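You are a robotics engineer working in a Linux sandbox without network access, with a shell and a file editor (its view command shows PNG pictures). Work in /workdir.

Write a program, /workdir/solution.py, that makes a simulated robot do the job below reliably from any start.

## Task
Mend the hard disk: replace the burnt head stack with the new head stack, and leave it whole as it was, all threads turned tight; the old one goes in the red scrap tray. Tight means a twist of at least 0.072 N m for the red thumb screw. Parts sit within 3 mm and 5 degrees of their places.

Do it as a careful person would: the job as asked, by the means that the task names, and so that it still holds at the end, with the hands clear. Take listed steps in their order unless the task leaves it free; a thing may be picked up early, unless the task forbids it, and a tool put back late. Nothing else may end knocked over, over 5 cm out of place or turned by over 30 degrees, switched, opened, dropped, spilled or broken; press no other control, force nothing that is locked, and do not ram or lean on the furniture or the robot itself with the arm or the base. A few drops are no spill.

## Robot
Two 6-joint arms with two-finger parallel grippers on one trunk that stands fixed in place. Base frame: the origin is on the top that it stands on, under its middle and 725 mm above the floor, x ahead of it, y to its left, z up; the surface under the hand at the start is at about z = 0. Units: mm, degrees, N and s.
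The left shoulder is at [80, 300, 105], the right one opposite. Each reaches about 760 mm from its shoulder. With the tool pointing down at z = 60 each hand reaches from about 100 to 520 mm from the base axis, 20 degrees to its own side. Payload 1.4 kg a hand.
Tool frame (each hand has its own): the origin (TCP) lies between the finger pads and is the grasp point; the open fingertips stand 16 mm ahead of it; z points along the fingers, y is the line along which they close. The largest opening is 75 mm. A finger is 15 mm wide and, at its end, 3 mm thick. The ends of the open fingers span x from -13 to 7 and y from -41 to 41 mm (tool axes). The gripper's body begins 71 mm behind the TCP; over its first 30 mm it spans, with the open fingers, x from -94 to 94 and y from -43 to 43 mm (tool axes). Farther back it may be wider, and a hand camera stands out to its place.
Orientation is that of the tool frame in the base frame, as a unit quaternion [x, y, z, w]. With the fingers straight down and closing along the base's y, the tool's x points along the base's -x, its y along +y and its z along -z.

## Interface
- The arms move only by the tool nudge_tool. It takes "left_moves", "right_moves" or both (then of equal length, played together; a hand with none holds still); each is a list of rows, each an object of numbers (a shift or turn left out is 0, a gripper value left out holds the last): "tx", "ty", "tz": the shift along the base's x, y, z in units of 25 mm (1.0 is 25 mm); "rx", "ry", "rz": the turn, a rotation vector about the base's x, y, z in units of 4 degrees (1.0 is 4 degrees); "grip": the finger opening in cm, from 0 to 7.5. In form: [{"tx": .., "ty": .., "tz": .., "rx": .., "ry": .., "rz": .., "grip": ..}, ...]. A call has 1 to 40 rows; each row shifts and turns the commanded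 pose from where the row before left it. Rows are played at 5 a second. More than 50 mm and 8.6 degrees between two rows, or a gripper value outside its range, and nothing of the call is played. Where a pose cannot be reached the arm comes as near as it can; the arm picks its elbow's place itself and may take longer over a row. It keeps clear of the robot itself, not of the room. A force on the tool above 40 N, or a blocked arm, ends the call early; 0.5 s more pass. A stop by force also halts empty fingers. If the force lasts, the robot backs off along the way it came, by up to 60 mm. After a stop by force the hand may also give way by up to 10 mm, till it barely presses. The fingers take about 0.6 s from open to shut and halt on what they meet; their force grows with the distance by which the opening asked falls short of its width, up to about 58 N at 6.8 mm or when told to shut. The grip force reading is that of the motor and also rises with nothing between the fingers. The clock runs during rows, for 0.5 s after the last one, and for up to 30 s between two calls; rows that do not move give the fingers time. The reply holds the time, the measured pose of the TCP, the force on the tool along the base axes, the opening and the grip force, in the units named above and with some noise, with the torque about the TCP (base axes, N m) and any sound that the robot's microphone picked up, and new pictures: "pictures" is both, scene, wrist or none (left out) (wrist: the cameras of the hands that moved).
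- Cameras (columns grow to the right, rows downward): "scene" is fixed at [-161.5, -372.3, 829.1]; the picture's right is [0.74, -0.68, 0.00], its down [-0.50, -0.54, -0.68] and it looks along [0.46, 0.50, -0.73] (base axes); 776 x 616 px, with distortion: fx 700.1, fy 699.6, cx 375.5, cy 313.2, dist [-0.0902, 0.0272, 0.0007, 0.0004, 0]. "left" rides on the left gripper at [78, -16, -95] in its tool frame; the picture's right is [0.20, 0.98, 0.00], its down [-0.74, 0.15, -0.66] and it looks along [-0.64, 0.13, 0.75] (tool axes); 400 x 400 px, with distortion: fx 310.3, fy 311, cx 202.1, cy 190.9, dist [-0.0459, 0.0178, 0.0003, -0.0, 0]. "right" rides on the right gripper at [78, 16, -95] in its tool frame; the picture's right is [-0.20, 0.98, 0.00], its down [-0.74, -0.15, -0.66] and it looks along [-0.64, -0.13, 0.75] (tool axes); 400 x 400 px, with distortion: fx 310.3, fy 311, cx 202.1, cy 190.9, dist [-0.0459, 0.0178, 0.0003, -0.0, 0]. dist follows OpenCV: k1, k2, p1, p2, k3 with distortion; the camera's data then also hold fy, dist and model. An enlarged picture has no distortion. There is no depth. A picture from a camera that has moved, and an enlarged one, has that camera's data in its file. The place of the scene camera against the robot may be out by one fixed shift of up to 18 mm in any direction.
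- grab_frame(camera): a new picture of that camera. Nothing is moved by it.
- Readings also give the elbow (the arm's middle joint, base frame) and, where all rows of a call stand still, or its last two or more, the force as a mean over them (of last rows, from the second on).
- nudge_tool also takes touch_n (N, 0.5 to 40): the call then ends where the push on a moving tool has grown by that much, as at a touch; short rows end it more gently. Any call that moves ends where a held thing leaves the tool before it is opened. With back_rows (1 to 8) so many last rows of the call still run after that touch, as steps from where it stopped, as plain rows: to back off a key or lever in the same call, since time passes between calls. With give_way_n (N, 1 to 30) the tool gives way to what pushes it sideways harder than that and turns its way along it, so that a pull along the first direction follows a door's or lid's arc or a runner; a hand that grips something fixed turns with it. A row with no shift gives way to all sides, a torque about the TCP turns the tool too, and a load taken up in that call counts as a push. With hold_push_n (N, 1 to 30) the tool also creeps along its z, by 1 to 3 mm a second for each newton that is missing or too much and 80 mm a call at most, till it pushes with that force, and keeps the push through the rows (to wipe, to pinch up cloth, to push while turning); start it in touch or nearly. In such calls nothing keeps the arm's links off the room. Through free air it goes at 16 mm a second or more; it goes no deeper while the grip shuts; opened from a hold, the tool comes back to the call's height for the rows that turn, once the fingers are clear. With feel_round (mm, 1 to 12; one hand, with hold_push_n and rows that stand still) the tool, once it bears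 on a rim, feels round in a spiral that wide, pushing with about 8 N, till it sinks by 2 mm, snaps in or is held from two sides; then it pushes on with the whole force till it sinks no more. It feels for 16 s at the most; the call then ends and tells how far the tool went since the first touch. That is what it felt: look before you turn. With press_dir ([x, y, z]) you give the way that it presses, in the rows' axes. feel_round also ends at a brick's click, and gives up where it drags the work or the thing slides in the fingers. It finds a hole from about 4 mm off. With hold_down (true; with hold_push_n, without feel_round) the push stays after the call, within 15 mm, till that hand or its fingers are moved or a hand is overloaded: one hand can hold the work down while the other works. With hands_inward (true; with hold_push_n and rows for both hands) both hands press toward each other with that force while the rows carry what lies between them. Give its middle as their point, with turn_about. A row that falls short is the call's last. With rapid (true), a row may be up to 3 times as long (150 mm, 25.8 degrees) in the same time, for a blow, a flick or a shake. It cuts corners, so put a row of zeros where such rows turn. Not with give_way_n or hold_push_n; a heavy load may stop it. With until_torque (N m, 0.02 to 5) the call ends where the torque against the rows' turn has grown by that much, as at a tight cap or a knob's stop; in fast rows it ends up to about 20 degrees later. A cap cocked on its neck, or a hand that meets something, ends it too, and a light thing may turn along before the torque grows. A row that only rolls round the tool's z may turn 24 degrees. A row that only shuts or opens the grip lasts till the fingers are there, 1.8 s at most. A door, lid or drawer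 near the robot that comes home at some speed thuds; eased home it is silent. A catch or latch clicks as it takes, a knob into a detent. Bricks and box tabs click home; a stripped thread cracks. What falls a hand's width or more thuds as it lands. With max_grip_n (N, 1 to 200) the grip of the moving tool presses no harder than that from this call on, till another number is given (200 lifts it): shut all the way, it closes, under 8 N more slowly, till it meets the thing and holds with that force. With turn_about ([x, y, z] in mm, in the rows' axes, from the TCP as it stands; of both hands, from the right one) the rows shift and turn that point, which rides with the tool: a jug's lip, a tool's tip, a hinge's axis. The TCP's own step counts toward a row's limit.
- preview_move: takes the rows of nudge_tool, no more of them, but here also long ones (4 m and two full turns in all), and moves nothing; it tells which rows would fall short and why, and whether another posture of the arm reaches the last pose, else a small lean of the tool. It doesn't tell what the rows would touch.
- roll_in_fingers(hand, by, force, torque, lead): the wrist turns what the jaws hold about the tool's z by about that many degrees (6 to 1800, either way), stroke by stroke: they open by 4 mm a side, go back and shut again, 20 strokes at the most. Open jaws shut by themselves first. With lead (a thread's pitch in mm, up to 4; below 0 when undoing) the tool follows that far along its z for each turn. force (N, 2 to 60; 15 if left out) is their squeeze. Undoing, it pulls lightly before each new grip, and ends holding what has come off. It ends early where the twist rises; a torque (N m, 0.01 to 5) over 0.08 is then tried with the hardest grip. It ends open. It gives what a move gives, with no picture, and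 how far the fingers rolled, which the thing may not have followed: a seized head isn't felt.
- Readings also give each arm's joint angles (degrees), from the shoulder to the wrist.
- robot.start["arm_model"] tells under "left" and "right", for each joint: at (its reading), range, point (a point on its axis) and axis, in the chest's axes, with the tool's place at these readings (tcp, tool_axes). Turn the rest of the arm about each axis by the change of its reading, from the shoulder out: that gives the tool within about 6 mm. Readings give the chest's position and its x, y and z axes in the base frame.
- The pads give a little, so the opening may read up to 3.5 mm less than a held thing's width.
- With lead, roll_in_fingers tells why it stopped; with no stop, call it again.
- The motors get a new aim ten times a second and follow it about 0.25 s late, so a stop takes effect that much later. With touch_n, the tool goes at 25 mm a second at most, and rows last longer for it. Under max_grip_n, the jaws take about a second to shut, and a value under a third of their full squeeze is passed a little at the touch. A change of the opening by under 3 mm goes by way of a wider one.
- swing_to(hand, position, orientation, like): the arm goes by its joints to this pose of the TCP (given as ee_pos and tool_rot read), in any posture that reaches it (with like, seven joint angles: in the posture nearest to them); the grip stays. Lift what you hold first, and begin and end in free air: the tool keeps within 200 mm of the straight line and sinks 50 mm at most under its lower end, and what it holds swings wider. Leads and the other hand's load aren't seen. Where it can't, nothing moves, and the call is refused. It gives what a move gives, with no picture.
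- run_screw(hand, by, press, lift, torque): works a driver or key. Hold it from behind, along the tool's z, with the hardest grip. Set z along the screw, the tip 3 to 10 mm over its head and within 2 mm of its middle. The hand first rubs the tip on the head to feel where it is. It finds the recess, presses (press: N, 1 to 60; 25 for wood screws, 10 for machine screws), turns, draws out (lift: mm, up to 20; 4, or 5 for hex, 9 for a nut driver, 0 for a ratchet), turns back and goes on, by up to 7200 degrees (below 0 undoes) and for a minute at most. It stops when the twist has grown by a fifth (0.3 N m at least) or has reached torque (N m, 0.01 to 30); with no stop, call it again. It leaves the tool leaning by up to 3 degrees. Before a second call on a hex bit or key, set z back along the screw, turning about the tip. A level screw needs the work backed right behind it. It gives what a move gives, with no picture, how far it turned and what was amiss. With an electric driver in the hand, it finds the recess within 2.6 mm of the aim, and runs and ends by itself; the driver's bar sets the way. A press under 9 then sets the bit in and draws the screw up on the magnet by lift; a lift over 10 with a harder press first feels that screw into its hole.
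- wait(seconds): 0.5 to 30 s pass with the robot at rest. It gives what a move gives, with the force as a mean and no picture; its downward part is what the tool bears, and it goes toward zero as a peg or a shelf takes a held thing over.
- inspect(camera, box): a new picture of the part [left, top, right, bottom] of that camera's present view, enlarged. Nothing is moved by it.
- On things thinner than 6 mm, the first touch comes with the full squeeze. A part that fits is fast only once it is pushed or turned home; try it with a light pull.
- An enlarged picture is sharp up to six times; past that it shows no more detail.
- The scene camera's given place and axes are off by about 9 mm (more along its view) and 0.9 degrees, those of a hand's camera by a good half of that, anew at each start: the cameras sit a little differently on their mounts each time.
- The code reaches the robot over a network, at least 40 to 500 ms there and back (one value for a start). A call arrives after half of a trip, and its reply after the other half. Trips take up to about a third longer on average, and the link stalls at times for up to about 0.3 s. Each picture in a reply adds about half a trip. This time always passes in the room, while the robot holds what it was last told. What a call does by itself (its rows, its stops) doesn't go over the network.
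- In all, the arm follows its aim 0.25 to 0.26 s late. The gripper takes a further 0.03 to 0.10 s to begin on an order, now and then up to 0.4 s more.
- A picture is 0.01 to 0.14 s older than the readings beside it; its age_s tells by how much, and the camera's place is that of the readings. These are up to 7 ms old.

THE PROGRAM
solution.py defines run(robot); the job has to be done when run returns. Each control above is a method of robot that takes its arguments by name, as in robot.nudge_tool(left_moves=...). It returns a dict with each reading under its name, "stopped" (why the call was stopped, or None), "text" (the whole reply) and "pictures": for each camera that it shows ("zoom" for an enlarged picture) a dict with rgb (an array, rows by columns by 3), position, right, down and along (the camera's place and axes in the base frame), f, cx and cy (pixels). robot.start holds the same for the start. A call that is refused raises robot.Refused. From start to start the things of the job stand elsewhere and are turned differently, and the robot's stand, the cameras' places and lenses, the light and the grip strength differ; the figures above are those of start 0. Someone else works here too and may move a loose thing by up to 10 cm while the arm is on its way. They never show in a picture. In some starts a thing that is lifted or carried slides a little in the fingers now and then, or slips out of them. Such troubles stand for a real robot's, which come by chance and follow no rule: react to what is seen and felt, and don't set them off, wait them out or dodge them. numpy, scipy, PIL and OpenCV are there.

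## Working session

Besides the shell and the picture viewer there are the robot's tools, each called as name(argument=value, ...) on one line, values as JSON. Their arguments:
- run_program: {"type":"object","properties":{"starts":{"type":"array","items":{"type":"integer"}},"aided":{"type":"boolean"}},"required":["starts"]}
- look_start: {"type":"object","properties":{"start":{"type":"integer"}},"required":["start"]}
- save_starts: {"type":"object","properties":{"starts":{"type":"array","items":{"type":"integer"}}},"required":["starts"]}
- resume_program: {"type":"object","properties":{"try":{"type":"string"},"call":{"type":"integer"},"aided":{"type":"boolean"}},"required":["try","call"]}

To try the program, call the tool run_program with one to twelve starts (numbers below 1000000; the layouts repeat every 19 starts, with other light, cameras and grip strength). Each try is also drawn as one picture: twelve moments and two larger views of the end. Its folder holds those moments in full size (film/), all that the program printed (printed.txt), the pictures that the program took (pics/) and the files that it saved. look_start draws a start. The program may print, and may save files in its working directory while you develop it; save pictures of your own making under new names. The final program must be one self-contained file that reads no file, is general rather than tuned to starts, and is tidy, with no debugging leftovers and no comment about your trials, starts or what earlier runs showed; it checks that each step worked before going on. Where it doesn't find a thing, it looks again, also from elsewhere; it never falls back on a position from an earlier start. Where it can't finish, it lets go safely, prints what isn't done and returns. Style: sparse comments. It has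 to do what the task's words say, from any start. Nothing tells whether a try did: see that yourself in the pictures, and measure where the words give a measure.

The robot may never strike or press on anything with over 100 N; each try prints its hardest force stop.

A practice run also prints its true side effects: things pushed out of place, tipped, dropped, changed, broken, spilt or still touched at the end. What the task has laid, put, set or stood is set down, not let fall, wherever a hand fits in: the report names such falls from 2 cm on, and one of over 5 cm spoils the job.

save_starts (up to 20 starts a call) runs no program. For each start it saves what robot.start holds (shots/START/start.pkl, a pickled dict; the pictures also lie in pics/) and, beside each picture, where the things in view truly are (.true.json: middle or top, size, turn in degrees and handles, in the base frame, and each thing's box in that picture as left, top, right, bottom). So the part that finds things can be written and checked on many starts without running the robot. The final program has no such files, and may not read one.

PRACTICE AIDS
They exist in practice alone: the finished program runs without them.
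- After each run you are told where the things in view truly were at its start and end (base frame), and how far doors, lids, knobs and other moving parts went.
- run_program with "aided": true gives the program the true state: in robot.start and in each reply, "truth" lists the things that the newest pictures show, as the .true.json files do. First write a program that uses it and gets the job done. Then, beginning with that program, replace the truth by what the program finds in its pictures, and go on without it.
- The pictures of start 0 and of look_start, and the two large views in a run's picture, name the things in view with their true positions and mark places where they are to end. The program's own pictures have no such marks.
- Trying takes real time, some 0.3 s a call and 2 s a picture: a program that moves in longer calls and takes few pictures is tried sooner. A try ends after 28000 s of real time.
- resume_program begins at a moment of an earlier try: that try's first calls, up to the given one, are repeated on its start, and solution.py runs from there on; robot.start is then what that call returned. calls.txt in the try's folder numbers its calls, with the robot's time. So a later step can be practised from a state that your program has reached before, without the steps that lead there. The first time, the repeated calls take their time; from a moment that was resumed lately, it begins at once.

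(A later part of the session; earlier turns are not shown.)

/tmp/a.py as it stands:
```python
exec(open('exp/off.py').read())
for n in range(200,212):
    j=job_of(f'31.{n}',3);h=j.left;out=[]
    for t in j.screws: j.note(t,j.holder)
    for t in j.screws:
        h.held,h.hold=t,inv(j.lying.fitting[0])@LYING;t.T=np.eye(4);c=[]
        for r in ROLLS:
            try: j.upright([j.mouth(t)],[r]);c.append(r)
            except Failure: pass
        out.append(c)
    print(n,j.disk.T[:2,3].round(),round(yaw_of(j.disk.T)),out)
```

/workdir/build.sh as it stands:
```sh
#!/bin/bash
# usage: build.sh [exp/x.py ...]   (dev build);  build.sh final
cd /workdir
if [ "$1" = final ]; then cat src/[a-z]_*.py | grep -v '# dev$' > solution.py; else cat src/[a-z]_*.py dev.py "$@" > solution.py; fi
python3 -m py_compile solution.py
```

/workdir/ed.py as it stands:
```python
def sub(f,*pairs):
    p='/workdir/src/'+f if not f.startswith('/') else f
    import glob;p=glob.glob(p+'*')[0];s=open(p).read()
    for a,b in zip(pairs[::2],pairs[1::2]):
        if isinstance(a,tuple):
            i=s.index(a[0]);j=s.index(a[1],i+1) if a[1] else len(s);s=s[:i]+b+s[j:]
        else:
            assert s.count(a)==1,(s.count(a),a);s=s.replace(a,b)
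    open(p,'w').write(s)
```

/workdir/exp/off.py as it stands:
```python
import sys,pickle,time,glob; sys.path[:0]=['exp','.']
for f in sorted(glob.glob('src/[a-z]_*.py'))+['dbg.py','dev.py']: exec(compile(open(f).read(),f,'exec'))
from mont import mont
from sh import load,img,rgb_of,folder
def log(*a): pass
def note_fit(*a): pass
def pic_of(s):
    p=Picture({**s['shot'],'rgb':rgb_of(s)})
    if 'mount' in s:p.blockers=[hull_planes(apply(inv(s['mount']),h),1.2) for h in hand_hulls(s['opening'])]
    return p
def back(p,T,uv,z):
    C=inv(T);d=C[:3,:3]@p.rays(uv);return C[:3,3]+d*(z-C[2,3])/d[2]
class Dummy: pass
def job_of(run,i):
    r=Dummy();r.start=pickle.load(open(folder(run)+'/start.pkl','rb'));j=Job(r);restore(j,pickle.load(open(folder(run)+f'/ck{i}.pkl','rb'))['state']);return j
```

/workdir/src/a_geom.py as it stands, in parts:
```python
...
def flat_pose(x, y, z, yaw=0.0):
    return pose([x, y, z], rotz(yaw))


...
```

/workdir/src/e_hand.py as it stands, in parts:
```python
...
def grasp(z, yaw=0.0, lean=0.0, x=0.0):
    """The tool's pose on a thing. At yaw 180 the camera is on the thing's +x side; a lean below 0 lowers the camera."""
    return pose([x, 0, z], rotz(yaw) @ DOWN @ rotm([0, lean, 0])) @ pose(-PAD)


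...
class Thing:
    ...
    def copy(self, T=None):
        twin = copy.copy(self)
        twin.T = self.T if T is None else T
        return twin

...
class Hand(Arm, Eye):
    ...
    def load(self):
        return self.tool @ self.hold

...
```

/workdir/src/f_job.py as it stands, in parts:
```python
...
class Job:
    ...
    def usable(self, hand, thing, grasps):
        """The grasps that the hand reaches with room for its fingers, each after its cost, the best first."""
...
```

run_program(starts=[206], aided=true)

```text
start 206: the program ran to its end; ended at 183 s after 85 calls; force stops 0; side effects: none; picture: runs/035_start206/film.png
truly, at the start (base frame, mm): new head stack middle [125.0, 29.0, 7.0], turned -30.0 degrees; hard disk cover middle [310.0, 50.0, 32.0], turned -90.0 degrees; red thumb screw middle [244.0, 94.0, 34.0], turned -90.0 degrees; red thumb screw middle [376.0, 93.0, 34.0], turned -90.0 degrees; red thumb screw middle [244.0, 7.0, 34.0], turned -90.0 degrees; red thumb screw middle [376.0, 6.0, 34.0], turned -90.0 degrees; red scrap tray top [445.0, 210.0, 4.0], turned -90.0 degrees; slim laptop drive middle [465.0, -300.0, 23.0], turned -90.0 degrees; red scrap tray middle [445.0, 210.0, 12.0], turned -90.0 degrees; screw holder middle [340.0, 215.0, 6.0], turned -90.0 degrees; orange sealing frame middle [302.0, -305.0, 7.0], turned -88.0 degrees; yellow shock pad middle [460.0, -395.0, 3.0], turned -96.0 degrees; head stack stand middle [258.0, 215.0, 12.0], turned -90.0 degrees; bridge board middle [440.0, -470.0, 8.0], turned -85.0 degrees; rugged case shell middle [310.0, -470.0, 23.0], turned -90.0 degrees; hard disk body middle [310.0, 50.0, 17.0], turned -90.0 degrees
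truly, at the end (base frame, mm): new head stack middle [125.0, 29.0, 7.0], turned -30.0 degrees; hard disk cover middle [310.0, 50.0, 32.0], turned -90.0 degrees; red thumb screw middle [244.0, 94.0, 34.0], turned -90.0 degrees; red thumb screw middle [244.0, 7.0, 34.0], turned -90.0 degrees; red scrap tray top [445.0, 210.0, 4.0], turned -90.0 degrees; rugged case shell middle [310.0, -470.0, 23.0], turned -90.0 degrees; rugged case lid middle [302.0, -635.0, 6.0], turned -92.0 degrees; bridge board middle [440.0, -470.0, 8.0], turned -85.0 degrees; hard disk body middle [310.0, 50.0, 17.0], turned -90.0 degrees; slim laptop drive middle [465.0, -300.0, 23.0], turned -90.0 degrees; orange sealing frame middle [302.0, -305.0, 7.0], turned -88.0 degrees; yellow shock pad middle [460.0, -395.0, 3.0], turned -96.0 degrees; hard disk leaflet middle [629.0, 39.0, 133.0], turned -90.0 degrees; portable drive leaflet middle [634.0, -470.0, 133.0], turned -90.0 degrees; red scrap tray middle [445.0, 210.0, 12.0], turned -90.0 degrees; screw holder middle [340.0, 215.0, 6.0], turned -90.0 degrees
```

```bash
cd /workdir && grep -E '^(-?[0-9]|none|Trace)' runs/035_start206/log.txt; python3 - <<'E'
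import pickle
R=pickle.load(open('/workdir/runs/035_start206/rec.pkl','rb'));print(len(R['shots']))
E
```

```text
48 66 68.68 47.81 43.97 53.44 201.45 [-0.9, -1.0, 0.7] #19
48 62 59.22 47.73 34.67 44.15 192.01 [0.0, -2.1, -0.7] #19
48 58 54.87 47.7 30.37 39.86 187.66 [0.2, -2.8, -0.1] #19
48 54 48.99 47.63 24.64 34.14 181.79 [-0.4, 2.3, -1.6] #19
48 50 49.08 47.7 24.59 34.08 181.87 [-0.2, -0.2, -0.5] #19
48 46 41.49 47.63 17.15 26.65 174.28 [0.8, -3.4, -0.3] #19
48 42 40.81 47.81 16.1 25.57 173.59 [-0.1, -1.8, -0.4] #19
48 38 31.97 47.61 7.66 17.16 164.76 [0.2, -2.0, -1.4] #19
48 34 34.23 47.76 9.62 19.1 167.01 [0.7, -2.3, 0.9] #19
48 30 29.12 47.8 4.41 13.88 161.89 [0.1, 0.2, 0.0] #19
48 26 28.88 47.92 3.95 13.41 161.65 [0.2, -0.4, 0.2] #19
48 22 29.05 48.38 3.2 12.58 161.76 [-0.3, -2.1, 2.7] #19
56 66 65.09 55.71 24.91 33.06 195.71 [-1.1, 0.3, 0.2] #20
56 62 58.58 55.76 18.31 26.45 189.18 [0.4, 1.0, -0.5] #20
56 58 55.7 55.7 15.54 23.69 186.33 [-0.1, 0.0, -1.1] #20
56 54 50.45 55.7 10.3 18.45 181.07 [-0.4, -1.5, -0.8] #20
56 50 47.09 55.75 6.84 14.99 177.69 [1.5, 1.2, -1.2] #20
56 46 44.0 55.71 3.82 11.97 174.62 [0.4, -1.3, -0.4] #20
56 42 43.83 55.88 3.33 11.45 174.38 [0.1, 0.4, -0.2] #20
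56 38 43.82 56.32 2.47 10.51 174.17 [0.5, -1.0, 1.8] #20
66 66 65.01 65.76 6.31 12.56 189.32 [0.2, 1.0, 0.7] #21
66 62 61.27 65.85 2.41 8.65 185.51 [-1.2, -2.6, -0.5] #21
66 58 61.47 66.16 2.05 8.22 185.44 [-2.0, -1.3, 0.9] #21
66 54 61.03 66.26 1.44 7.58 184.91 [0.0, 0.0, 2.5] #21
-56 66 59.4 55.68 176.19 182.69 34.79 [0.0, 2.5, -2.0] #22
-56 62 63.25 56.01 180.03 186.47 37.86 [-0.1, -2.9, -0.1] #22
-56 58 58.83 56.04 175.61 182.04 33.36 [-0.6, 0.8, 0.5] #22
-56 54 53.03 56.02 169.81 176.25 27.62 [0.9, 1.6, 0.7] #22
-56 50 49.52 56.01 166.3 172.73 24.12 [0.9, 1.7, -1.3] #22
-56 46 43.57 55.89 160.36 166.82 18.47 [-0.7, 1.2, -0.7] #22
-56 42 41.88 56.07 158.66 165.08 16.35 [0.3, -4.4, -0.9] #22
-56 38 38.31 55.99 155.09 161.54 12.97 [0.0, -0.2, -1.0] #22
-56 34 32.84 56.07 149.62 156.05 7.31 [-0.5, 1.5, -0.4] #22
-56 30 29.81 56.0 146.59 153.03 4.45 [0.7, -2.1, -0.1] #22
-56 26 25.39 55.95 142.18 148.63 0.15 [0.7, -0.5, 0.0] #22
-56 22 20.61 56.04 137.39 143.82 -4.85 [-0.1, -1.6, -0.4] #22
-56 18 18.35 55.96 135.14 141.59 -6.92 [0.8, -1.8, -0.2] #22
-56 14 17.78 55.98 134.56 141.01 -7.53 [0.4, -1.5, 0.7] #22
-56 10 17.15 55.88 133.94 140.4 -7.94 [0.5, 1.1, 2.2] #22
24
```

```bash
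cd /workdir && python3 - <<'E'
from ed import sub
sub('c_', '''[[x, y, -84] for x in (50, 90) for y in (-22, 22)]''','''[[x, y, -86] for x in (50, 86) for y in (-22, 22)]''',
'''[[1.4 * z - 14, s * z, z] for z in range(-58, -20, 7)''','''[[1.57 * z - 12, s * z, z] for z in range(-53, -20, 6)''')
sub('f_','grasp(7.6, 0, -42)','grasp(7.8, 0, -49)')
E
cat >> /tmp/a.py <<'E'
    j.lying.T=np.eye(4);print(sum(bool(j.usable(h,j.lying.copy(flat_pose(x,y,0,a)),j.lying.fitting)) for x in range(120,460,40) for y in range(-160,200,40) for a in (-50,)),end=' ')
E
python3 /tmp/a.py
```

```text
200 [271.  -2.] 0 [[100, 120], [100, -100, 120], [], [100, 120]]
13 201 [314.  41.] 0 [[80, -80, 100, -100, 120, -120], [100, -100, 120], [-100, -120], [100, 120]]
26 202 [262.  56.] -1 [[80, -80, 100, 120, -120], [100, -100, 120], [], [100, 120]]
28 203 [255.   2.] 1 [[100, 120], [100, -100, 120], [], [100, 120]]
23 204 [262.  87.] 0 [[80, -80, 100, 120, -120], [100, -100, 120], [], [80, 100, 120]]
25 205 [259.   9.] 0 [[100, 120], [100, -100, 120], [], [100, 120]]
18 206 [313.  51.] 0 [[80, -80, 100, -100, 120, -120], [100, -100, 120], [-100, -120], [100, 120]]
31 207 [261.   7.] 0 [[100, 120], [100, -100, 120], [], [100, 120]]
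15 208 [257. 104.] 0 [[-80, 100, -100, 120, -120], [100, -100, 120], [-80, -120], [100, 120]]
39 209 [262.  -6.] 0 [[100, 120], [100, -100, 120], [], [100, 120]]
13 210 [307.  -2.] 0 [[100, -100, 120, -120], [100, -100, 120], [-100, -120], [100, 120]]
21 211 [260. -11.] 0 [[100, 120], [100, -100, 120], [], [100, 120]]
16 
```

```bash
cd /workdir && ./build.sh && cp -r src src_036
```

```text
(no output)
```

run_program(starts=[212,213,214,215,216,217,218,219,220,221,222,223])

```text
start 212: the program ran to its end; ended at 1680 s after 795 calls; force stops 0; side effects: none; picture: runs/036_start212/film.png
truly, at the start (base frame, mm): new head stack middle [267.0, -53.0, 7.0], turned -31.0 degrees; hard disk cover middle [260.0, 100.0, 32.0], turned -90.0 degrees; red thumb screw middle [194.0, 144.0, 34.0], turned -90.0 degrees; red thumb screw middle [326.0, 143.0, 34.0], turned -90.0 degrees; red thumb screw middle [194.0, 57.0, 34.0], turned -90.0 degrees; red thumb screw middle [326.0, 56.0, 34.0], turned -90.0 degrees; red scrap tray top [419.0, 122.0, 4.0], turned 93.0 degrees; slim laptop drive middle [415.0, -250.0, 23.0], turned -90.0 degrees; yellow shock pad middle [410.0, -345.0, 3.0], turned -96.0 degrees; screw holder middle [290.0, 265.0, 6.0], turned -90.0 degrees; bridge board middle [390.0, -420.0, 8.0], turned -85.0 degrees; orange sealing frame middle [252.0, -255.0, 7.0], turned -88.0 degrees; red scrap tray middle [419.0, 122.0, 12.0], turned 93.0 degrees; rugged case shell middle [260.0, -420.0, 23.0], turned -90.0 degrees; head stack stand middle [208.0, 265.0, 12.0], turned -90.0 degrees; portable drive leaflet middle [584.0, -420.0, 133.0], turned -90.0 degrees
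truly, at the end (base frame, mm): hard disk cover middle [260.0, 100.0, 32.0], turned -90.0 degrees; red thumb screw middle [194.0, 144.0, 34.0], turned -12.0 degrees; red thumb screw middle [326.0, 143.0, 34.0], turned -44.0 degrees; red thumb screw middle [194.0, 57.0, 34.0], turned 53.0 degrees; red thumb screw middle [326.0, 56.0, 34.0], turned 67.0 degrees; burnt head stack middle [415.0, 119.0, 11.0], turned -66.0 degrees; red scrap tray top [419.0, 122.0, 4.0], turned 93.0 degrees; rugged case lid middle [252.0, -585.0, 6.0], turned -92.0 degrees; rugged case shell middle [260.0, -420.0, 23.0], turned -90.0 degrees; folded teal t-shirt middle [224.0, 678.0, 29.0], turned -89.0 degrees; bridge board middle [390.0, -420.0, 8.0], turned -85.0 degrees; folded teal t-shirt middle [231.0, 681.0, 9.0], turned -91.0 degrees; screw holder middle [287.0, 266.0, 6.0], turned -89.0 degrees; portable drive leaflet middle [584.0, -420.0, 133.0], turned -90.0 degrees; head stack stand middle [208.0, 265.0, 12.0], turned -90.0 degrees; orange sealing frame middle [252.0, -255.0, 7.0], turned -88.0 degrees
The disk is mended.

start 213: the program ran to its end; ended at 1787 s after 847 calls; force stops 0; side effects: none; picture: runs/036_start213/film.png
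truly, at the start (base frame, mm): new head stack middle [121.0, 87.0, 7.0], turned -134.0 degrees; hard disk cover middle [310.0, 50.0, 32.0], turned -90.0 degrees; red thumb screw middle [244.0, 94.0, 34.0], turned -90.0 degrees; red thumb screw middle [376.0, 93.0, 34.0], turned -90.0 degrees; red thumb screw middle [244.0, 7.0, 34.0], turned -90.0 degrees; red thumb screw middle [376.0, 6.0, 34.0], turned -90.0 degrees; red scrap tray top [445.0, 210.0, 4.0], turned -90.0 degrees; slim laptop drive middle [465.0, -300.0, 23.0], turned -90.0 degrees; red scrap tray middle [445.0, 210.0, 12.0], turned -90.0 degrees; screw holder middle [340.0, 215.0, 6.0], turned -90.0 degrees; orange sealing frame middle [302.0, -305.0, 7.0], turned -88.0 degrees; yellow shock pad middle [460.0, -395.0, 3.0], turned -96.0 degrees; head stack stand middle [258.0, 215.0, 12.0], turned -90.0 degrees; bridge board middle [440.0, -470.0, 8.0], turned -85.0 degrees; rugged case shell middle [310.0, -470.0, 23.0], turned -90.0 degrees; hard disk body middle [310.0, 50.0, 17.0], turned -90.0 degrees
truly, at the end (base frame, mm): hard disk cover middle [310.0, 50.0, 32.0], turned -90.0 degrees; red thumb screw middle [244.0, 94.0, 34.0], turned -32.0 degrees; red thumb screw middle [376.0, 93.0, 34.0], turned -29.0 degrees; red thumb screw middle [244.0, 7.0, 34.0], turned 60.0 degrees; red thumb screw middle [376.0, 6.0, 34.0], turned 6.0 degrees; burnt head stack middle [443.0, 208.0, 11.0], turned -69.0 degrees; red scrap tray top [445.0, 210.0, 4.0], turned -90.0 degrees; folded teal t-shirt middle [274.0, 628.0, 29.0], turned -89.0 degrees; rugged case shell middle [310.0, -470.0, 23.0], turned -90.0 degrees; folded teal t-shirt middle [281.0, 631.0, 9.0], turned -91.0 degrees; rugged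 case lid middle [302.0, -635.0, 6.0], turned -92.0 degrees; bridge board middle [440.0, -470.0, 8.0], turned -85.0 degrees; orange sealing frame middle [302.0, -305.0, 7.0], turned -88.0 degrees; slim laptop drive middle [465.0, -300.0, 23.0], turned -90.0 degrees; portable drive leaflet middle [634.0, -470.0, 133.0], turned -90.0 degrees; screw holder middle [338.0, 215.0, 6.0], turned -89.0 degrees
The disk is mended.

start 214: the program ran to its end; ended at 1853 s after 829 calls; force stops 0; side effects: none; picture: runs/036_start214/film.png
truly, at the start (base frame, mm): new head stack middle [118.0, 5.0, 7.0], turned 165.0 degrees; hard disk cover middle [310.0, 50.0, 32.0], turned -90.0 degrees; red thumb screw middle [244.0, 94.0, 34.0], turned -90.0 degrees; red thumb screw middle [376.0, 93.0, 34.0], turned -90.0 degrees; red thumb screw middle [244.0, 7.0, 34.0], turned -90.0 degrees; red thumb screw middle [376.0, 6.0, 34.0], turned -90.0 degrees; red scrap tray top [445.0, 210.0, 4.0], turned -90.0 degrees; slim laptop drive middle [465.0, -300.0, 23.0], turned -90.0 degrees; red scrap tray middle [445.0, 210.0, 12.0], turned -90.0 degrees; screw holder middle [340.0, 215.0, 6.0], turned -90.0 degrees; orange sealing frame middle [302.0, -305.0, 7.0], turned -88.0 degrees; yellow shock pad middle [460.0, -395.0, 3.0], turned -96.0 degrees; head stack stand middle [258.0, 215.0, 12.0], turned -90.0 degrees; bridge board middle [440.0, -470.0, 8.0], turned -85.0 degrees; rugged case shell middle [310.0, -470.0, 23.0], turned -90.0 degrees; hard disk body middle [310.0, 50.0, 17.0], turned -90.0 degrees
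truly, at the end (base frame, mm): hard disk cover middle [310.0, 50.0, 32.0], turned -90.0 degrees; red thumb screw middle [244.0, 94.0, 34.0], turned -8.0 degrees; red thumb screw middle [376.0, 93.0, 34.0], turned -37.0 degrees; red thumb screw middle [244.0, 7.0, 34.0], turned 50.0 degrees; red thumb screw middle [376.0, 6.0, 34.0], turned 63.0 degrees; burnt head stack middle [441.0, 209.0, 11.0], turned -69.0 degrees; red scrap tray top [445.0, 210.0, 4.0], turned -90.0 degrees; folded teal t-shirt middle [274.0, 628.0, 29.0], turned -89.0 degrees; rugged case shell middle [310.0, -470.0, 23.0], turned -90.0 degrees; folded teal t-shirt middle [281.0, 631.0, 9.0], turned -91.0 degrees; rugged case lid middle [302.0, -635.0, 6.0], turned -92.0 degrees; bridge board middle [440.0, -470.0, 8.0], turned -85.0 degrees; portable drive leaflet middle [634.0, -470.0, 133.0], turned -90.0 degrees; screw holder middle [339.0, 216.0, 6.0], turned -91.0 degrees; head stack stand middle [258.0, 215.0, 12.0], turned -90.0 degrees; red scrap tray middle [445.0, 210.0, 12.0], turned -90.0 degrees
The disk is mended.

start 215: the program ran to its end; ended at 1870 s after 873 calls; force stops 0; side effects: none; picture: runs/036_start215/film.png
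truly, at the start (base frame, mm): new head stack middle [290.0, -95.0, 7.0], turned 11.0 degrees; hard disk cover middle [210.0, 0.0, 32.0], turned -90.0 degrees; red thumb screw middle [144.0, 44.0, 34.0], turned -90.0 degrees; red thumb screw middle [276.0, 43.0, 34.0], turned -90.0 degrees; red thumb screw middle [144.0, -43.0, 34.0], turned -90.0 degrees; red thumb screw middle [276.0, -44.0, 34.0], turned -90.0 degrees; red scrap tray top [345.0, 160.0, 4.0], turned -90.0 degrees; slim laptop drive middle [365.0, -350.0, 23.0], turned -90.0 degrees; red scrap tray middle [345.0, 160.0, 12.0], turned -90.0 degrees; yellow shock pad middle [360.0, -445.0, 3.0], turned -96.0 degrees; screw holder middle [240.0, 165.0, 6.0], turned -90.0 degrees; orange sealing frame middle [202.0, -355.0, 7.0], turned -88.0 degrees; portable drive leaflet middle [534.0, -520.0, 133.0], turned -90.0 degrees; hard disk leaflet middle [517.0, 25.0, 133.0], turned -90.0 degrees; head stack stand middle [158.0, 165.0, 12.0], turned -90.0 degrees; hard disk body middle [210.0, 0.0, 17.0], turned -90.0 degrees
truly, at the end (base frame, mm): hard disk cover middle [211.0, 0.0, 32.0], turned -90.0 degrees; red thumb screw middle [144.0, 44.0, 34.0], turned -17.0 degrees; red thumb screw middle [276.0, 43.0, 34.0], turned -35.0 degrees; red thumb screw middle [144.0, -43.0, 34.0], turned 57.0 degrees; red thumb screw middle [276.0, -44.0, 34.0], turned 58.0 degrees; burnt head stack middle [344.0, 156.0, 11.0], turned -69.0 degrees; red scrap tray top [345.0, 160.0, 4.0], turned -90.0 degrees; bridge board middle [340.0, -520.0, 8.0], turned -85.0 degrees; rugged case shell middle [210.0, -520.0, 23.0], turned -90.0 degrees; yellow shock pad middle [360.0, -445.0, 3.0], turned -96.0 degrees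; folded teal t-shirt middle [174.0, 578.0, 29.0], turned -89.0 degrees; folded teal t-shirt middle [181.0, 581.0, 9.0], turned -91.0 degrees; rugged case lid middle [202.0, -685.0, 6.0], turned -92.0 degrees; slim laptop drive middle [365.0, -350.0, 23.0], turned -90.0 degrees; portable drive leaflet middle [534.0, -520.0, 133.0], turned -90.0 degrees; screw holder middle [241.0, 168.0, 6.0], turned -91.0 degrees
The disk is mended.

start 216: the program ran to its end; ended at 1841 s after 960 calls; force stops 0; side effects: none; picture: runs/036_start216/film.png
truly, at the start (base frame, mm): new head stack middle [278.0, 132.0, 13.0], turned -90.0 degrees; hard disk cover middle [260.0, 0.0, 32.0], turned -90.0 degrees; red thumb screw middle [194.0, 44.0, 34.0], turned -90.0 degrees; red thumb screw middle [326.0, 43.0, 34.0], turned -90.0 degrees; red thumb screw middle [194.0, -43.0, 34.0], turned -90.0 degrees; red thumb screw middle [326.0, -44.0, 34.0], turned -90.0 degrees; red scrap tray top [395.0, 160.0, 4.0], turned -90.0 degrees; slim laptop drive middle [415.0, -350.0, 23.0], turned -90.0 degrees; drive rest middle [415.0, -350.0, 9.0], turned -90.0 degrees; red scrap tray middle [395.0, 160.0, 12.0], turned -90.0 degrees; yellow shock pad middle [410.0, -445.0, 3.0], turned -96.0 degrees; orange sealing frame middle [252.0, -355.0, 7.0], turned -88.0 degrees; screw holder middle [299.0, 156.0, 6.0], turned -87.0 degrees; head stack stand middle [208.0, 165.0, 12.0], turned -90.0 degrees; bridge board middle [390.0, -520.0, 8.0], turned -85.0 degrees; rugged case shell middle [260.0, -520.0, 23.0], turned -90.0 degrees
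truly, at the end (base frame, mm): hard disk cover middle [260.0, 0.0, 32.0], turned -90.0 degrees; red thumb screw middle [194.0, 43.0, 34.0], turned -9.0 degrees; red thumb screw middle [326.0, 43.0, 34.0], turned -37.0 degrees; red thumb screw middle [194.0, -44.0, 34.0], turned 53.0 degrees; red thumb screw middle [326.0, -44.0, 34.0], turned -28.0 degrees; burnt head stack middle [393.0, 157.0, 11.0], turned -69.0 degrees; red scrap tray top [395.0, 160.0, 4.0], turned -90.0 degrees; rugged case shell middle [260.0, -520.0, 23.0], turned -90.0 degrees; folded teal t-shirt middle [224.0, 578.0, 29.0], turned -89.0 degrees; folded teal t-shirt middle [231.0, 581.0, 9.0], turned -91.0 degrees; bridge board middle [390.0, -520.0, 8.0], turned -85.0 degrees; yellow shock pad middle [410.0, -445.0, 3.0], turned -96.0 degrees; rugged case lid middle [252.0, -685.0, 6.0], turned -92.0 degrees; orange sealing frame middle [252.0, -355.0, 7.0], turned -88.0 degrees; slim laptop drive middle [415.0, -350.0, 23.0], turned -90.0 degrees; drive rest middle [415.0, -350.0, 9.0], turned -90.0 degrees
The disk is mended.

start 217: the program ran to its end; ended at 1877 s after 818 calls; force stops 0; side effects: none; picture: runs/036_start217/film.png
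truly, at the start (base frame, mm): new head stack middle [312.0, 300.0, 9.0], turned 88.0 degrees; hard disk cover middle [310.0, 100.0, 32.0], turned -90.0 degrees; red thumb screw middle [244.0, 144.0, 34.0], turned -90.0 degrees; red thumb screw middle [376.0, 143.0, 34.0], turned -90.0 degrees; red thumb screw middle [244.0, 57.0, 34.0], turned -90.0 degrees; red thumb screw middle [376.0, 56.0, 34.0], turned -90.0 degrees; red scrap tray top [445.0, 260.0, 4.0], turned -90.0 degrees; red scrap tray middle [445.0, 260.0, 12.0], turned -90.0 degrees; screw holder middle [340.0, 265.0, 6.0], turned -90.0 degrees; slim laptop drive middle [465.0, -250.0, 23.0], turned -90.0 degrees; yellow shock pad middle [460.0, -345.0, 3.0], turned -96.0 degrees; orange sealing frame middle [302.0, -255.0, 7.0], turned -88.0 degrees; bridge board middle [440.0, -420.0, 8.0], turned -85.0 degrees; head stack stand middle [258.0, 265.0, 12.0], turned -90.0 degrees; rugged case shell middle [310.0, -420.0, 23.0], turned -90.0 degrees; hard disk body middle [310.0, 100.0, 17.0], turned -90.0 degrees
truly, at the end (base frame, mm): hard disk cover middle [310.0, 100.0, 32.0], turned -90.0 degrees; red thumb screw middle [244.0, 144.0, 34.0], turned -36.0 degrees; red thumb screw middle [376.0, 143.0, 34.0], turned -35.0 degrees; red thumb screw middle [244.0, 57.0, 34.0], turned 54.0 degrees; red thumb screw middle [376.0, 56.0, 34.0], turned 72.0 degrees; burnt head stack middle [447.0, 256.0, 11.0], turned -69.0 degrees; red scrap tray top [445.0, 260.0, 4.0], turned -90.0 degrees; rugged case lid middle [302.0, -585.0, 6.0], turned -92.0 degrees; rugged case shell middle [310.0, -420.0, 23.0], turned -90.0 degrees; folded teal t-shirt middle [274.0, 678.0, 29.0], turned -89.0 degrees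; folded teal t-shirt middle [281.0, 681.0, 9.0], turned -91.0 degrees; bridge board middle [440.0, -420.0, 8.0], turned -85.0 degrees; yellow shock pad middle [460.0, -345.0, 3.0], turned -96.0 degrees; screw holder middle [339.0, 265.0, 6.0], turned -90.0 degrees; head stack stand middle [258.0, 265.0, 12.0], turned -90.0 degrees; orange sealing frame middle [302.0, -255.0, 7.0], turned -88.0 degrees
The disk is mended.

start 218: the program ran to its end; ended at 2021 s after 856 calls; force stops 0; side effects: none; picture: runs/036_start218/film.png
truly, at the start (base frame, mm): new head stack middle [307.0, 166.0, 7.0], turned 92.0 degrees; hard disk cover middle [310.0, 50.0, 32.0], turned -90.0 degrees; red thumb screw middle [244.0, 94.0, 34.0], turned -90.0 degrees; red thumb screw middle [376.0, 93.0, 34.0], turned -90.0 degrees; red thumb screw middle [244.0, 7.0, 34.0], turned -90.0 degrees; red scrap tray top [445.0, 210.0, 4.0], turned -90.0 degrees; slim laptop drive middle [465.0, -300.0, 23.0], turned -90.0 degrees; red scrap tray middle [445.0, 210.0, 12.0], turned -90.0 degrees; screw holder middle [340.0, 215.0, 6.0], turned -90.0 degrees; orange sealing frame middle [302.0, -305.0, 7.0], turned -88.0 degrees; yellow shock pad middle [460.0, -395.0, 3.0], turned -96.0 degrees; head stack stand middle [258.0, 215.0, 12.0], turned -90.0 degrees; bridge board middle [440.0, -470.0, 8.0], turned -85.0 degrees; rugged case shell middle [310.0, -470.0, 23.0], turned -90.0 degrees; hard disk body middle [310.0, 50.0, 17.0], turned -90.0 degrees; portable drive leaflet middle [634.0, -470.0, 133.0], turned -90.0 degrees
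truly, at the end (base frame, mm): hard disk cover middle [310.0, 50.0, 32.0], turned -90.0 degrees; red thumb screw middle [244.0, 94.0, 34.0], turned -3.0 degrees; red thumb screw middle [376.0, 93.0, 34.0], turned -30.0 degrees; red thumb screw middle [244.0, 7.0, 34.0], turned 53.0 degrees; red thumb screw middle [376.0, 6.0, 34.0], turned 68.0 degrees; burnt head stack middle [443.0, 208.0, 11.0], turned -69.0 degrees; red scrap tray top [445.0, 210.0, 4.0], turned -90.0 degrees; folded teal t-shirt middle [274.0, 628.0, 29.0], turned -89.0 degrees; folded teal t-shirt middle [281.0, 631.0, 9.0], turned -91.0 degrees; screw holder middle [338.0, 216.0, 6.0], turned -90.0 degrees; head stack stand middle [258.0, 215.0, 12.0], turned -90.0 degrees; rugged case shell middle [310.0, -470.0, 23.0], turned -90.0 degrees; red scrap tray middle [445.0, 210.0, 12.0], turned -90.0 degrees; top plate middle [-305.0, -925.0, 14.0], turned -90.0 degrees
The disk is mended.

start 219: the program ran to its end; ended at 1746 s after 822 calls; force stops 0; side effects: none; picture: runs/036_start219/film.png
truly, at the start (base frame, mm): new head stack middle [412.0, -51.0, 7.0], turned -128.0 degrees; hard disk cover middle [260.0, 0.0, 32.0], turned -90.0 degrees; red thumb screw middle [194.0, 44.0, 34.0], turned -90.0 degrees; red thumb screw middle [326.0, 43.0, 34.0], turned -90.0 degrees; red thumb screw middle [194.0, -43.0, 34.0], turned -90.0 degrees; red thumb screw middle [326.0, -44.0, 34.0], turned -90.0 degrees; red scrap tray top [395.0, 160.0, 4.0], turned -90.0 degrees; slim laptop drive middle [415.0, -350.0, 23.0], turned -90.0 degrees; drive rest middle [415.0, -350.0, 9.0], turned -90.0 degrees; red scrap tray middle [395.0, 160.0, 12.0], turned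 -90.0 degrees; yellow shock pad middle [410.0, -445.0, 3.0], turned -96.0 degrees; orange sealing frame middle [252.0, -355.0, 7.0], turned -88.0 degrees; screw holder middle [290.0, 165.0, 6.0], turned -90.0 degrees; head stack stand middle [208.0, 165.0, 12.0], turned -90.0 degrees; bridge board middle [390.0, -520.0, 8.0], turned -85.0 degrees; hard disk leaflet middle [570.0, -62.0, 133.0], turned -89.0 degrees
truly, at the end (base frame, mm): hard disk cover middle [260.0, 0.0, 32.0], turned -90.0 degrees; red thumb screw middle [194.0, 43.0, 34.0], turned 3.0 degrees; red thumb screw middle [326.0, 43.0, 34.0], turned -28.0 degrees; red thumb screw middle [194.0, -44.0, 34.0], turned 59.0 degrees; red thumb screw middle [326.0, -44.0, 34.0], turned 60.0 degrees; burnt head stack middle [395.0, 155.0, 11.0], turned -70.0 degrees; red scrap tray top [395.0, 160.0, 4.0], turned -90.0 degrees; rugged case shell middle [260.0, -520.0, 23.0], turned -90.0 degrees; bridge board middle [390.0, -520.0, 8.0], turned -85.0 degrees; yellow shock pad middle [410.0, -445.0, 3.0], turned -96.0 degrees; rugged case lid middle [252.0, -685.0, 6.0], turned -92.0 degrees; folded teal t-shirt middle [224.0, 578.0, 29.0], turned -89.0 degrees; orange sealing frame middle [252.0, -355.0, 7.0], turned -88.0 degrees; slim laptop drive middle [415.0, -350.0, 23.0], turned -90.0 degrees; drive rest middle [415.0, -350.0, 9.0], turned -90.0 degrees; portable drive leaflet middle [584.0, -520.0, 133.0], turned -90.0 degrees
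The disk is mended.

start 220: the program ran to its end; ended at 1923 s after 896 calls; force stops 0; side effects: none; picture: runs/036_start220/film.png
truly, at the start (base frame, mm): new head stack middle [379.0, 244.0, 19.0], turned -10.0 degrees; hard disk cover middle [310.0, 50.0, 32.0], turned -90.0 degrees; red thumb screw middle [244.0, 94.0, 34.0], turned -90.0 degrees; red thumb screw middle [376.0, 93.0, 34.0], turned -90.0 degrees; red thumb screw middle [244.0, 7.0, 34.0], turned -90.0 degrees; red thumb screw middle [376.0, 6.0, 34.0], turned -90.0 degrees; red scrap tray top [470.0, 121.0, 4.0], turned 90.0 degrees; screw holder middle [386.0, 256.0, 6.0], turned -88.0 degrees; slim laptop drive middle [465.0, -300.0, 23.0], turned -90.0 degrees; orange sealing frame middle [302.0, -305.0, 7.0], turned -88.0 degrees; yellow shock pad middle [460.0, -395.0, 3.0], turned -96.0 degrees; head stack stand middle [258.0, 215.0, 12.0], turned -90.0 degrees; red scrap tray middle [470.0, 121.0, 12.0], turned 90.0 degrees; bridge board middle [440.0, -470.0, 8.0], turned -85.0 degrees; rugged case shell middle [310.0, -470.0, 23.0], turned -90.0 degrees; hard disk body middle [310.0, 50.0, 17.0], turned -90.0 degrees
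truly, at the end (base frame, mm): new head stack middle [270.0, 52.0, 22.0], turned -91.0 degrees; hard disk cover middle [310.0, 50.0, 32.0], turned -90.0 degrees; red thumb screw middle [244.0, 94.0, 34.0], turned 0.0 degrees; red thumb screw middle [376.0, 94.0, 34.0], turned -33.0 degrees; red thumb screw middle [244.0, 7.0, 34.0], turned 49.0 degrees; red thumb screw middle [376.0, 7.0, 34.0], turned 67.0 degrees; burnt head stack middle [476.0, 125.0, 11.0], turned 111.0 degrees; red scrap tray top [470.0, 121.0, 4.0], turned 90.0 degrees; rugged case shell middle [310.0, -470.0, 23.0], turned -90.0 degrees; folded teal t-shirt middle [274.0, 628.0, 29.0], turned -89.0 degrees; folded teal t-shirt middle [281.0, 631.0, 9.0], turned -91.0 degrees; rugged case lid middle [302.0, -635.0, 6.0], turned -92.0 degrees; bridge board middle [440.0, -470.0, 8.0], turned -85.0 degrees; yellow shock pad middle [460.0, -395.0, 3.0], turned -96.0 degrees; orange sealing frame middle [302.0, -305.0, 7.0], turned -88.0 degrees; slim laptop drive middle [465.0, -300.0, 23.0], turned -90.0 degrees
Trouble in the step 'fit the magnet': the magnet is not seen where it was.
The disk is mended.

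start 221: the program ran to its end; ended at 2002 s after 818 calls; force stops 0; side effects: none; picture: runs/036_start221/film.png
truly, at the start (base frame, mm): hard disk cover middle [260.0, 50.0, 32.0], turned -90.0 degrees; red thumb screw middle [194.0, 94.0, 34.0], turned -90.0 degrees; red thumb screw middle [326.0, 93.0, 34.0], turned -90.0 degrees; red thumb screw middle [194.0, 7.0, 34.0], turned -90.0 degrees; red thumb screw middle [326.0, 6.0, 34.0], turned -90.0 degrees; red scrap tray top [395.0, 210.0, 4.0], turned -90.0 degrees; slim laptop drive middle [415.0, -300.0, 23.0], turned -90.0 degrees; red scrap tray middle [395.0, 210.0, 12.0], turned -90.0 degrees; yellow shock pad middle [410.0, -395.0, 3.0], turned -96.0 degrees; screw holder middle [290.0, 215.0, 6.0], turned -90.0 degrees; orange sealing frame middle [252.0, -305.0, 7.0], turned -88.0 degrees; bridge board middle [390.0, -470.0, 8.0], turned -85.0 degrees; head stack stand middle [208.0, 215.0, 12.0], turned -90.0 degrees; portable drive leaflet middle [584.0, -470.0, 133.0], turned -90.0 degrees; hard disk body middle [260.0, 50.0, 17.0], turned -90.0 degrees; hard disk leaflet middle [575.0, 18.0, 133.0], turned -89.0 degrees
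truly, at the end (base frame, mm): hard disk cover middle [260.0, 50.0, 32.0], turned -90.0 degrees; red thumb screw middle [194.0, 94.0, 34.0], turned 0.0 degrees; red thumb screw middle [326.0, 93.0, 34.0], turned -29.0 degrees; red thumb screw middle [194.0, 7.0, 34.0], turned 59.0 degrees; red thumb screw middle [326.0, 6.0, 34.0], turned 63.0 degrees; burnt head stack middle [394.0, 207.0, 11.0], turned -69.0 degrees; red scrap tray top [395.0, 210.0, 4.0], turned -90.0 degrees; rugged case shell middle [260.0, -470.0, 23.0], turned -90.0 degrees; folded teal t-shirt middle [224.0, 628.0, 29.0], turned -89.0 degrees; rugged case lid middle [252.0, -635.0, 6.0], turned -92.0 degrees; bridge board middle [390.0, -470.0, 8.0], turned -85.0 degrees; folded teal t-shirt middle [231.0, 631.0, 9.0], turned -91.0 degrees; slim laptop drive middle [415.0, -300.0, 23.0], turned -90.0 degrees; portable drive leaflet middle [584.0, -470.0, 133.0], turned -90.0 degrees; screw holder middle [290.0, 215.0, 6.0], turned -90.0 degrees; head stack stand middle [208.0, 215.0, 12.0], turned -90.0 degrees
The disk is mended.

start 222: the program ran to its end; ended at 1914 s after 844 calls; force stops 0; side effects: none; picture: runs/036_start222/film.png
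truly, at the start (base frame, mm): new head stack middle [362.0, -147.0, 7.0], turned 78.0 degrees; hard disk cover middle [260.0, 0.0, 32.0], turned -90.0 degrees; red thumb screw middle [194.0, 44.0, 34.0], turned -90.0 degrees; red thumb screw middle [326.0, 43.0, 34.0], turned -90.0 degrees; red thumb screw middle [194.0, -43.0, 34.0], turned -90.0 degrees; red thumb screw middle [326.0, -44.0, 34.0], turned -90.0 degrees; red scrap tray top [395.0, 160.0, 4.0], turned -90.0 degrees; slim laptop drive middle [415.0, -350.0, 23.0], turned -90.0 degrees; red scrap tray middle [395.0, 160.0, 12.0], turned -90.0 degrees; yellow shock pad middle [410.0, -445.0, 3.0], turned -96.0 degrees; orange sealing frame middle [252.0, -355.0, 7.0], turned -88.0 degrees; screw holder middle [290.0, 165.0, 6.0], turned -90.0 degrees; head stack stand middle [208.0, 165.0, 12.0], turned -90.0 degrees; hard disk leaflet middle [587.0, 68.0, 133.0], turned -90.0 degrees; portable drive leaflet middle [584.0, -520.0, 133.0], turned -90.0 degrees; hard disk body middle [260.0, 0.0, 17.0], turned -90.0 degrees
truly, at the end (base frame, mm): hard disk cover middle [261.0, 0.0, 32.0], turned -90.0 degrees; red thumb screw middle [194.0, 44.0, 34.0], turned -12.0 degrees; red thumb screw middle [326.0, 43.0, 34.0], turned -39.0 degrees; red thumb screw middle [194.0, -43.0, 34.0], turned 53.0 degrees; red thumb screw middle [326.0, -44.0, 34.0], turned 56.0 degrees; burnt head stack middle [394.0, 158.0, 11.0], turned -69.0 degrees; red scrap tray top [395.0, 160.0, 4.0], turned -90.0 degrees; rugged case shell middle [260.0, -520.0, 23.0], turned -90.0 degrees; folded teal t-shirt middle [224.0, 578.0, 29.0], turned -89.0 degrees; folded teal t-shirt middle [231.0, 581.0, 9.0], turned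 -91.0 degrees; bridge board middle [390.0, -520.0, 8.0], turned -85.0 degrees; yellow shock pad middle [410.0, -445.0, 3.0], turned -96.0 degrees; rugged case lid middle [252.0, -685.0, 6.0], turned -92.0 degrees; portable drive leaflet middle [584.0, -520.0, 133.0], turned -90.0 degrees; screw holder middle [289.0, 165.0, 6.0], turned -89.0 degrees; head stack stand middle [208.0, 165.0, 12.0], turned -90.0 degrees
The disk is mended.

start 223: the program ran to its end; ended at 1152 s after 653 calls; force stops 0; side effects: none; picture: runs/036_start223/film.png
truly, at the start (base frame, mm): new head stack middle [222.0, -78.0, 7.0], turned -90.0 degrees; hard disk cover middle [260.0, 100.0, 32.0], turned -90.0 degrees; red thumb screw middle [194.0, 144.0, 34.0], turned -90.0 degrees; red thumb screw middle [326.0, 143.0, 34.0], turned -90.0 degrees; red thumb screw middle [194.0, 57.0, 34.0], turned -90.0 degrees; red thumb screw middle [326.0, 56.0, 34.0], turned -90.0 degrees; red scrap tray top [395.0, 260.0, 4.0], turned -90.0 degrees; slim laptop drive middle [415.0, -250.0, 23.0], turned -90.0 degrees; red scrap tray middle [395.0, 260.0, 12.0], turned -90.0 degrees; yellow shock pad middle [410.0, -345.0, 3.0], turned -96.0 degrees; screw holder middle [290.0, 265.0, 6.0], turned -90.0 degrees; bridge board middle [390.0, -420.0, 8.0], turned -85.0 degrees; orange sealing frame middle [252.0, -255.0, 7.0], turned -88.0 degrees; hard disk leaflet middle [569.0, 165.0, 133.0], turned -89.0 degrees; rugged case shell middle [260.0, -420.0, 23.0], turned -90.0 degrees; portable drive leaflet middle [584.0, -420.0, 133.0], turned -90.0 degrees
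truly, at the end (base frame, mm): new head stack middle [220.0, 102.0, 22.0], turned -91.0 degrees; hard disk cover middle [340.0, -48.0, 18.0], turned -90.0 degrees; top magnet middle [87.0, 188.0, 5.0], turned -114.0 degrees; red thumb screw middle [291.0, 219.0, 15.0], turned 60.0 degrees; red thumb screw middle [290.0, 317.0, 15.0], turned 65.0 degrees; red thumb screw middle [291.0, 284.0, 15.0], turned 94.0 degrees; red thumb screw middle [291.0, 252.0, 15.0], turned 61.0 degrees; burnt head stack middle [395.0, 257.0, 11.0], turned -70.0 degrees; red scrap tray top [395.0, 260.0, 4.0], turned -90.0 degrees; rugged case lid middle [252.0, -585.0, 6.0], turned -92.0 degrees; rugged case shell middle [260.0, -420.0, 23.0], turned -90.0 degrees; bridge board middle [390.0, -420.0, 8.0], turned -85.0 degrees; folded teal t-shirt middle [224.0, 678.0, 29.0], turned -89.0 degrees; folded teal t-shirt middle [231.0, 681.0, 9.0], turned -91.0 degrees; screw holder middle [291.0, 268.0, 6.0], turned -90.0 degrees; portable drive leaflet middle [584.0, -420.0, 133.0], turned -90.0 degrees
Trouble in the step 'fit the magnet': the magnet is not seen where it was.
Trouble in the step 'fit the magnet': no hand can move the magnet to a free spot.
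Trouble in the step 'fit the magnet': no hand can move the magnet to a free spot.
Trouble in the step 'fit the magnet': no hand can move the magnet to a free spot.
Trouble in the step 'fit the magnet': no hand can move the magnet to a free spot.
Trouble in the step 'fit the magnet': no hand can move the magnet to a free spot.
Trouble in the step 'fit the magnet': the magnet is not seen where it was.
Trouble in the step 'fit the magnet': the magnet is not seen where it was.
Not done: fit the magnet; fit the cover; fit and tighten screw 1; fit and tighten screw 2; fit and tighten screw 3; fit and tighten screw 4.
```

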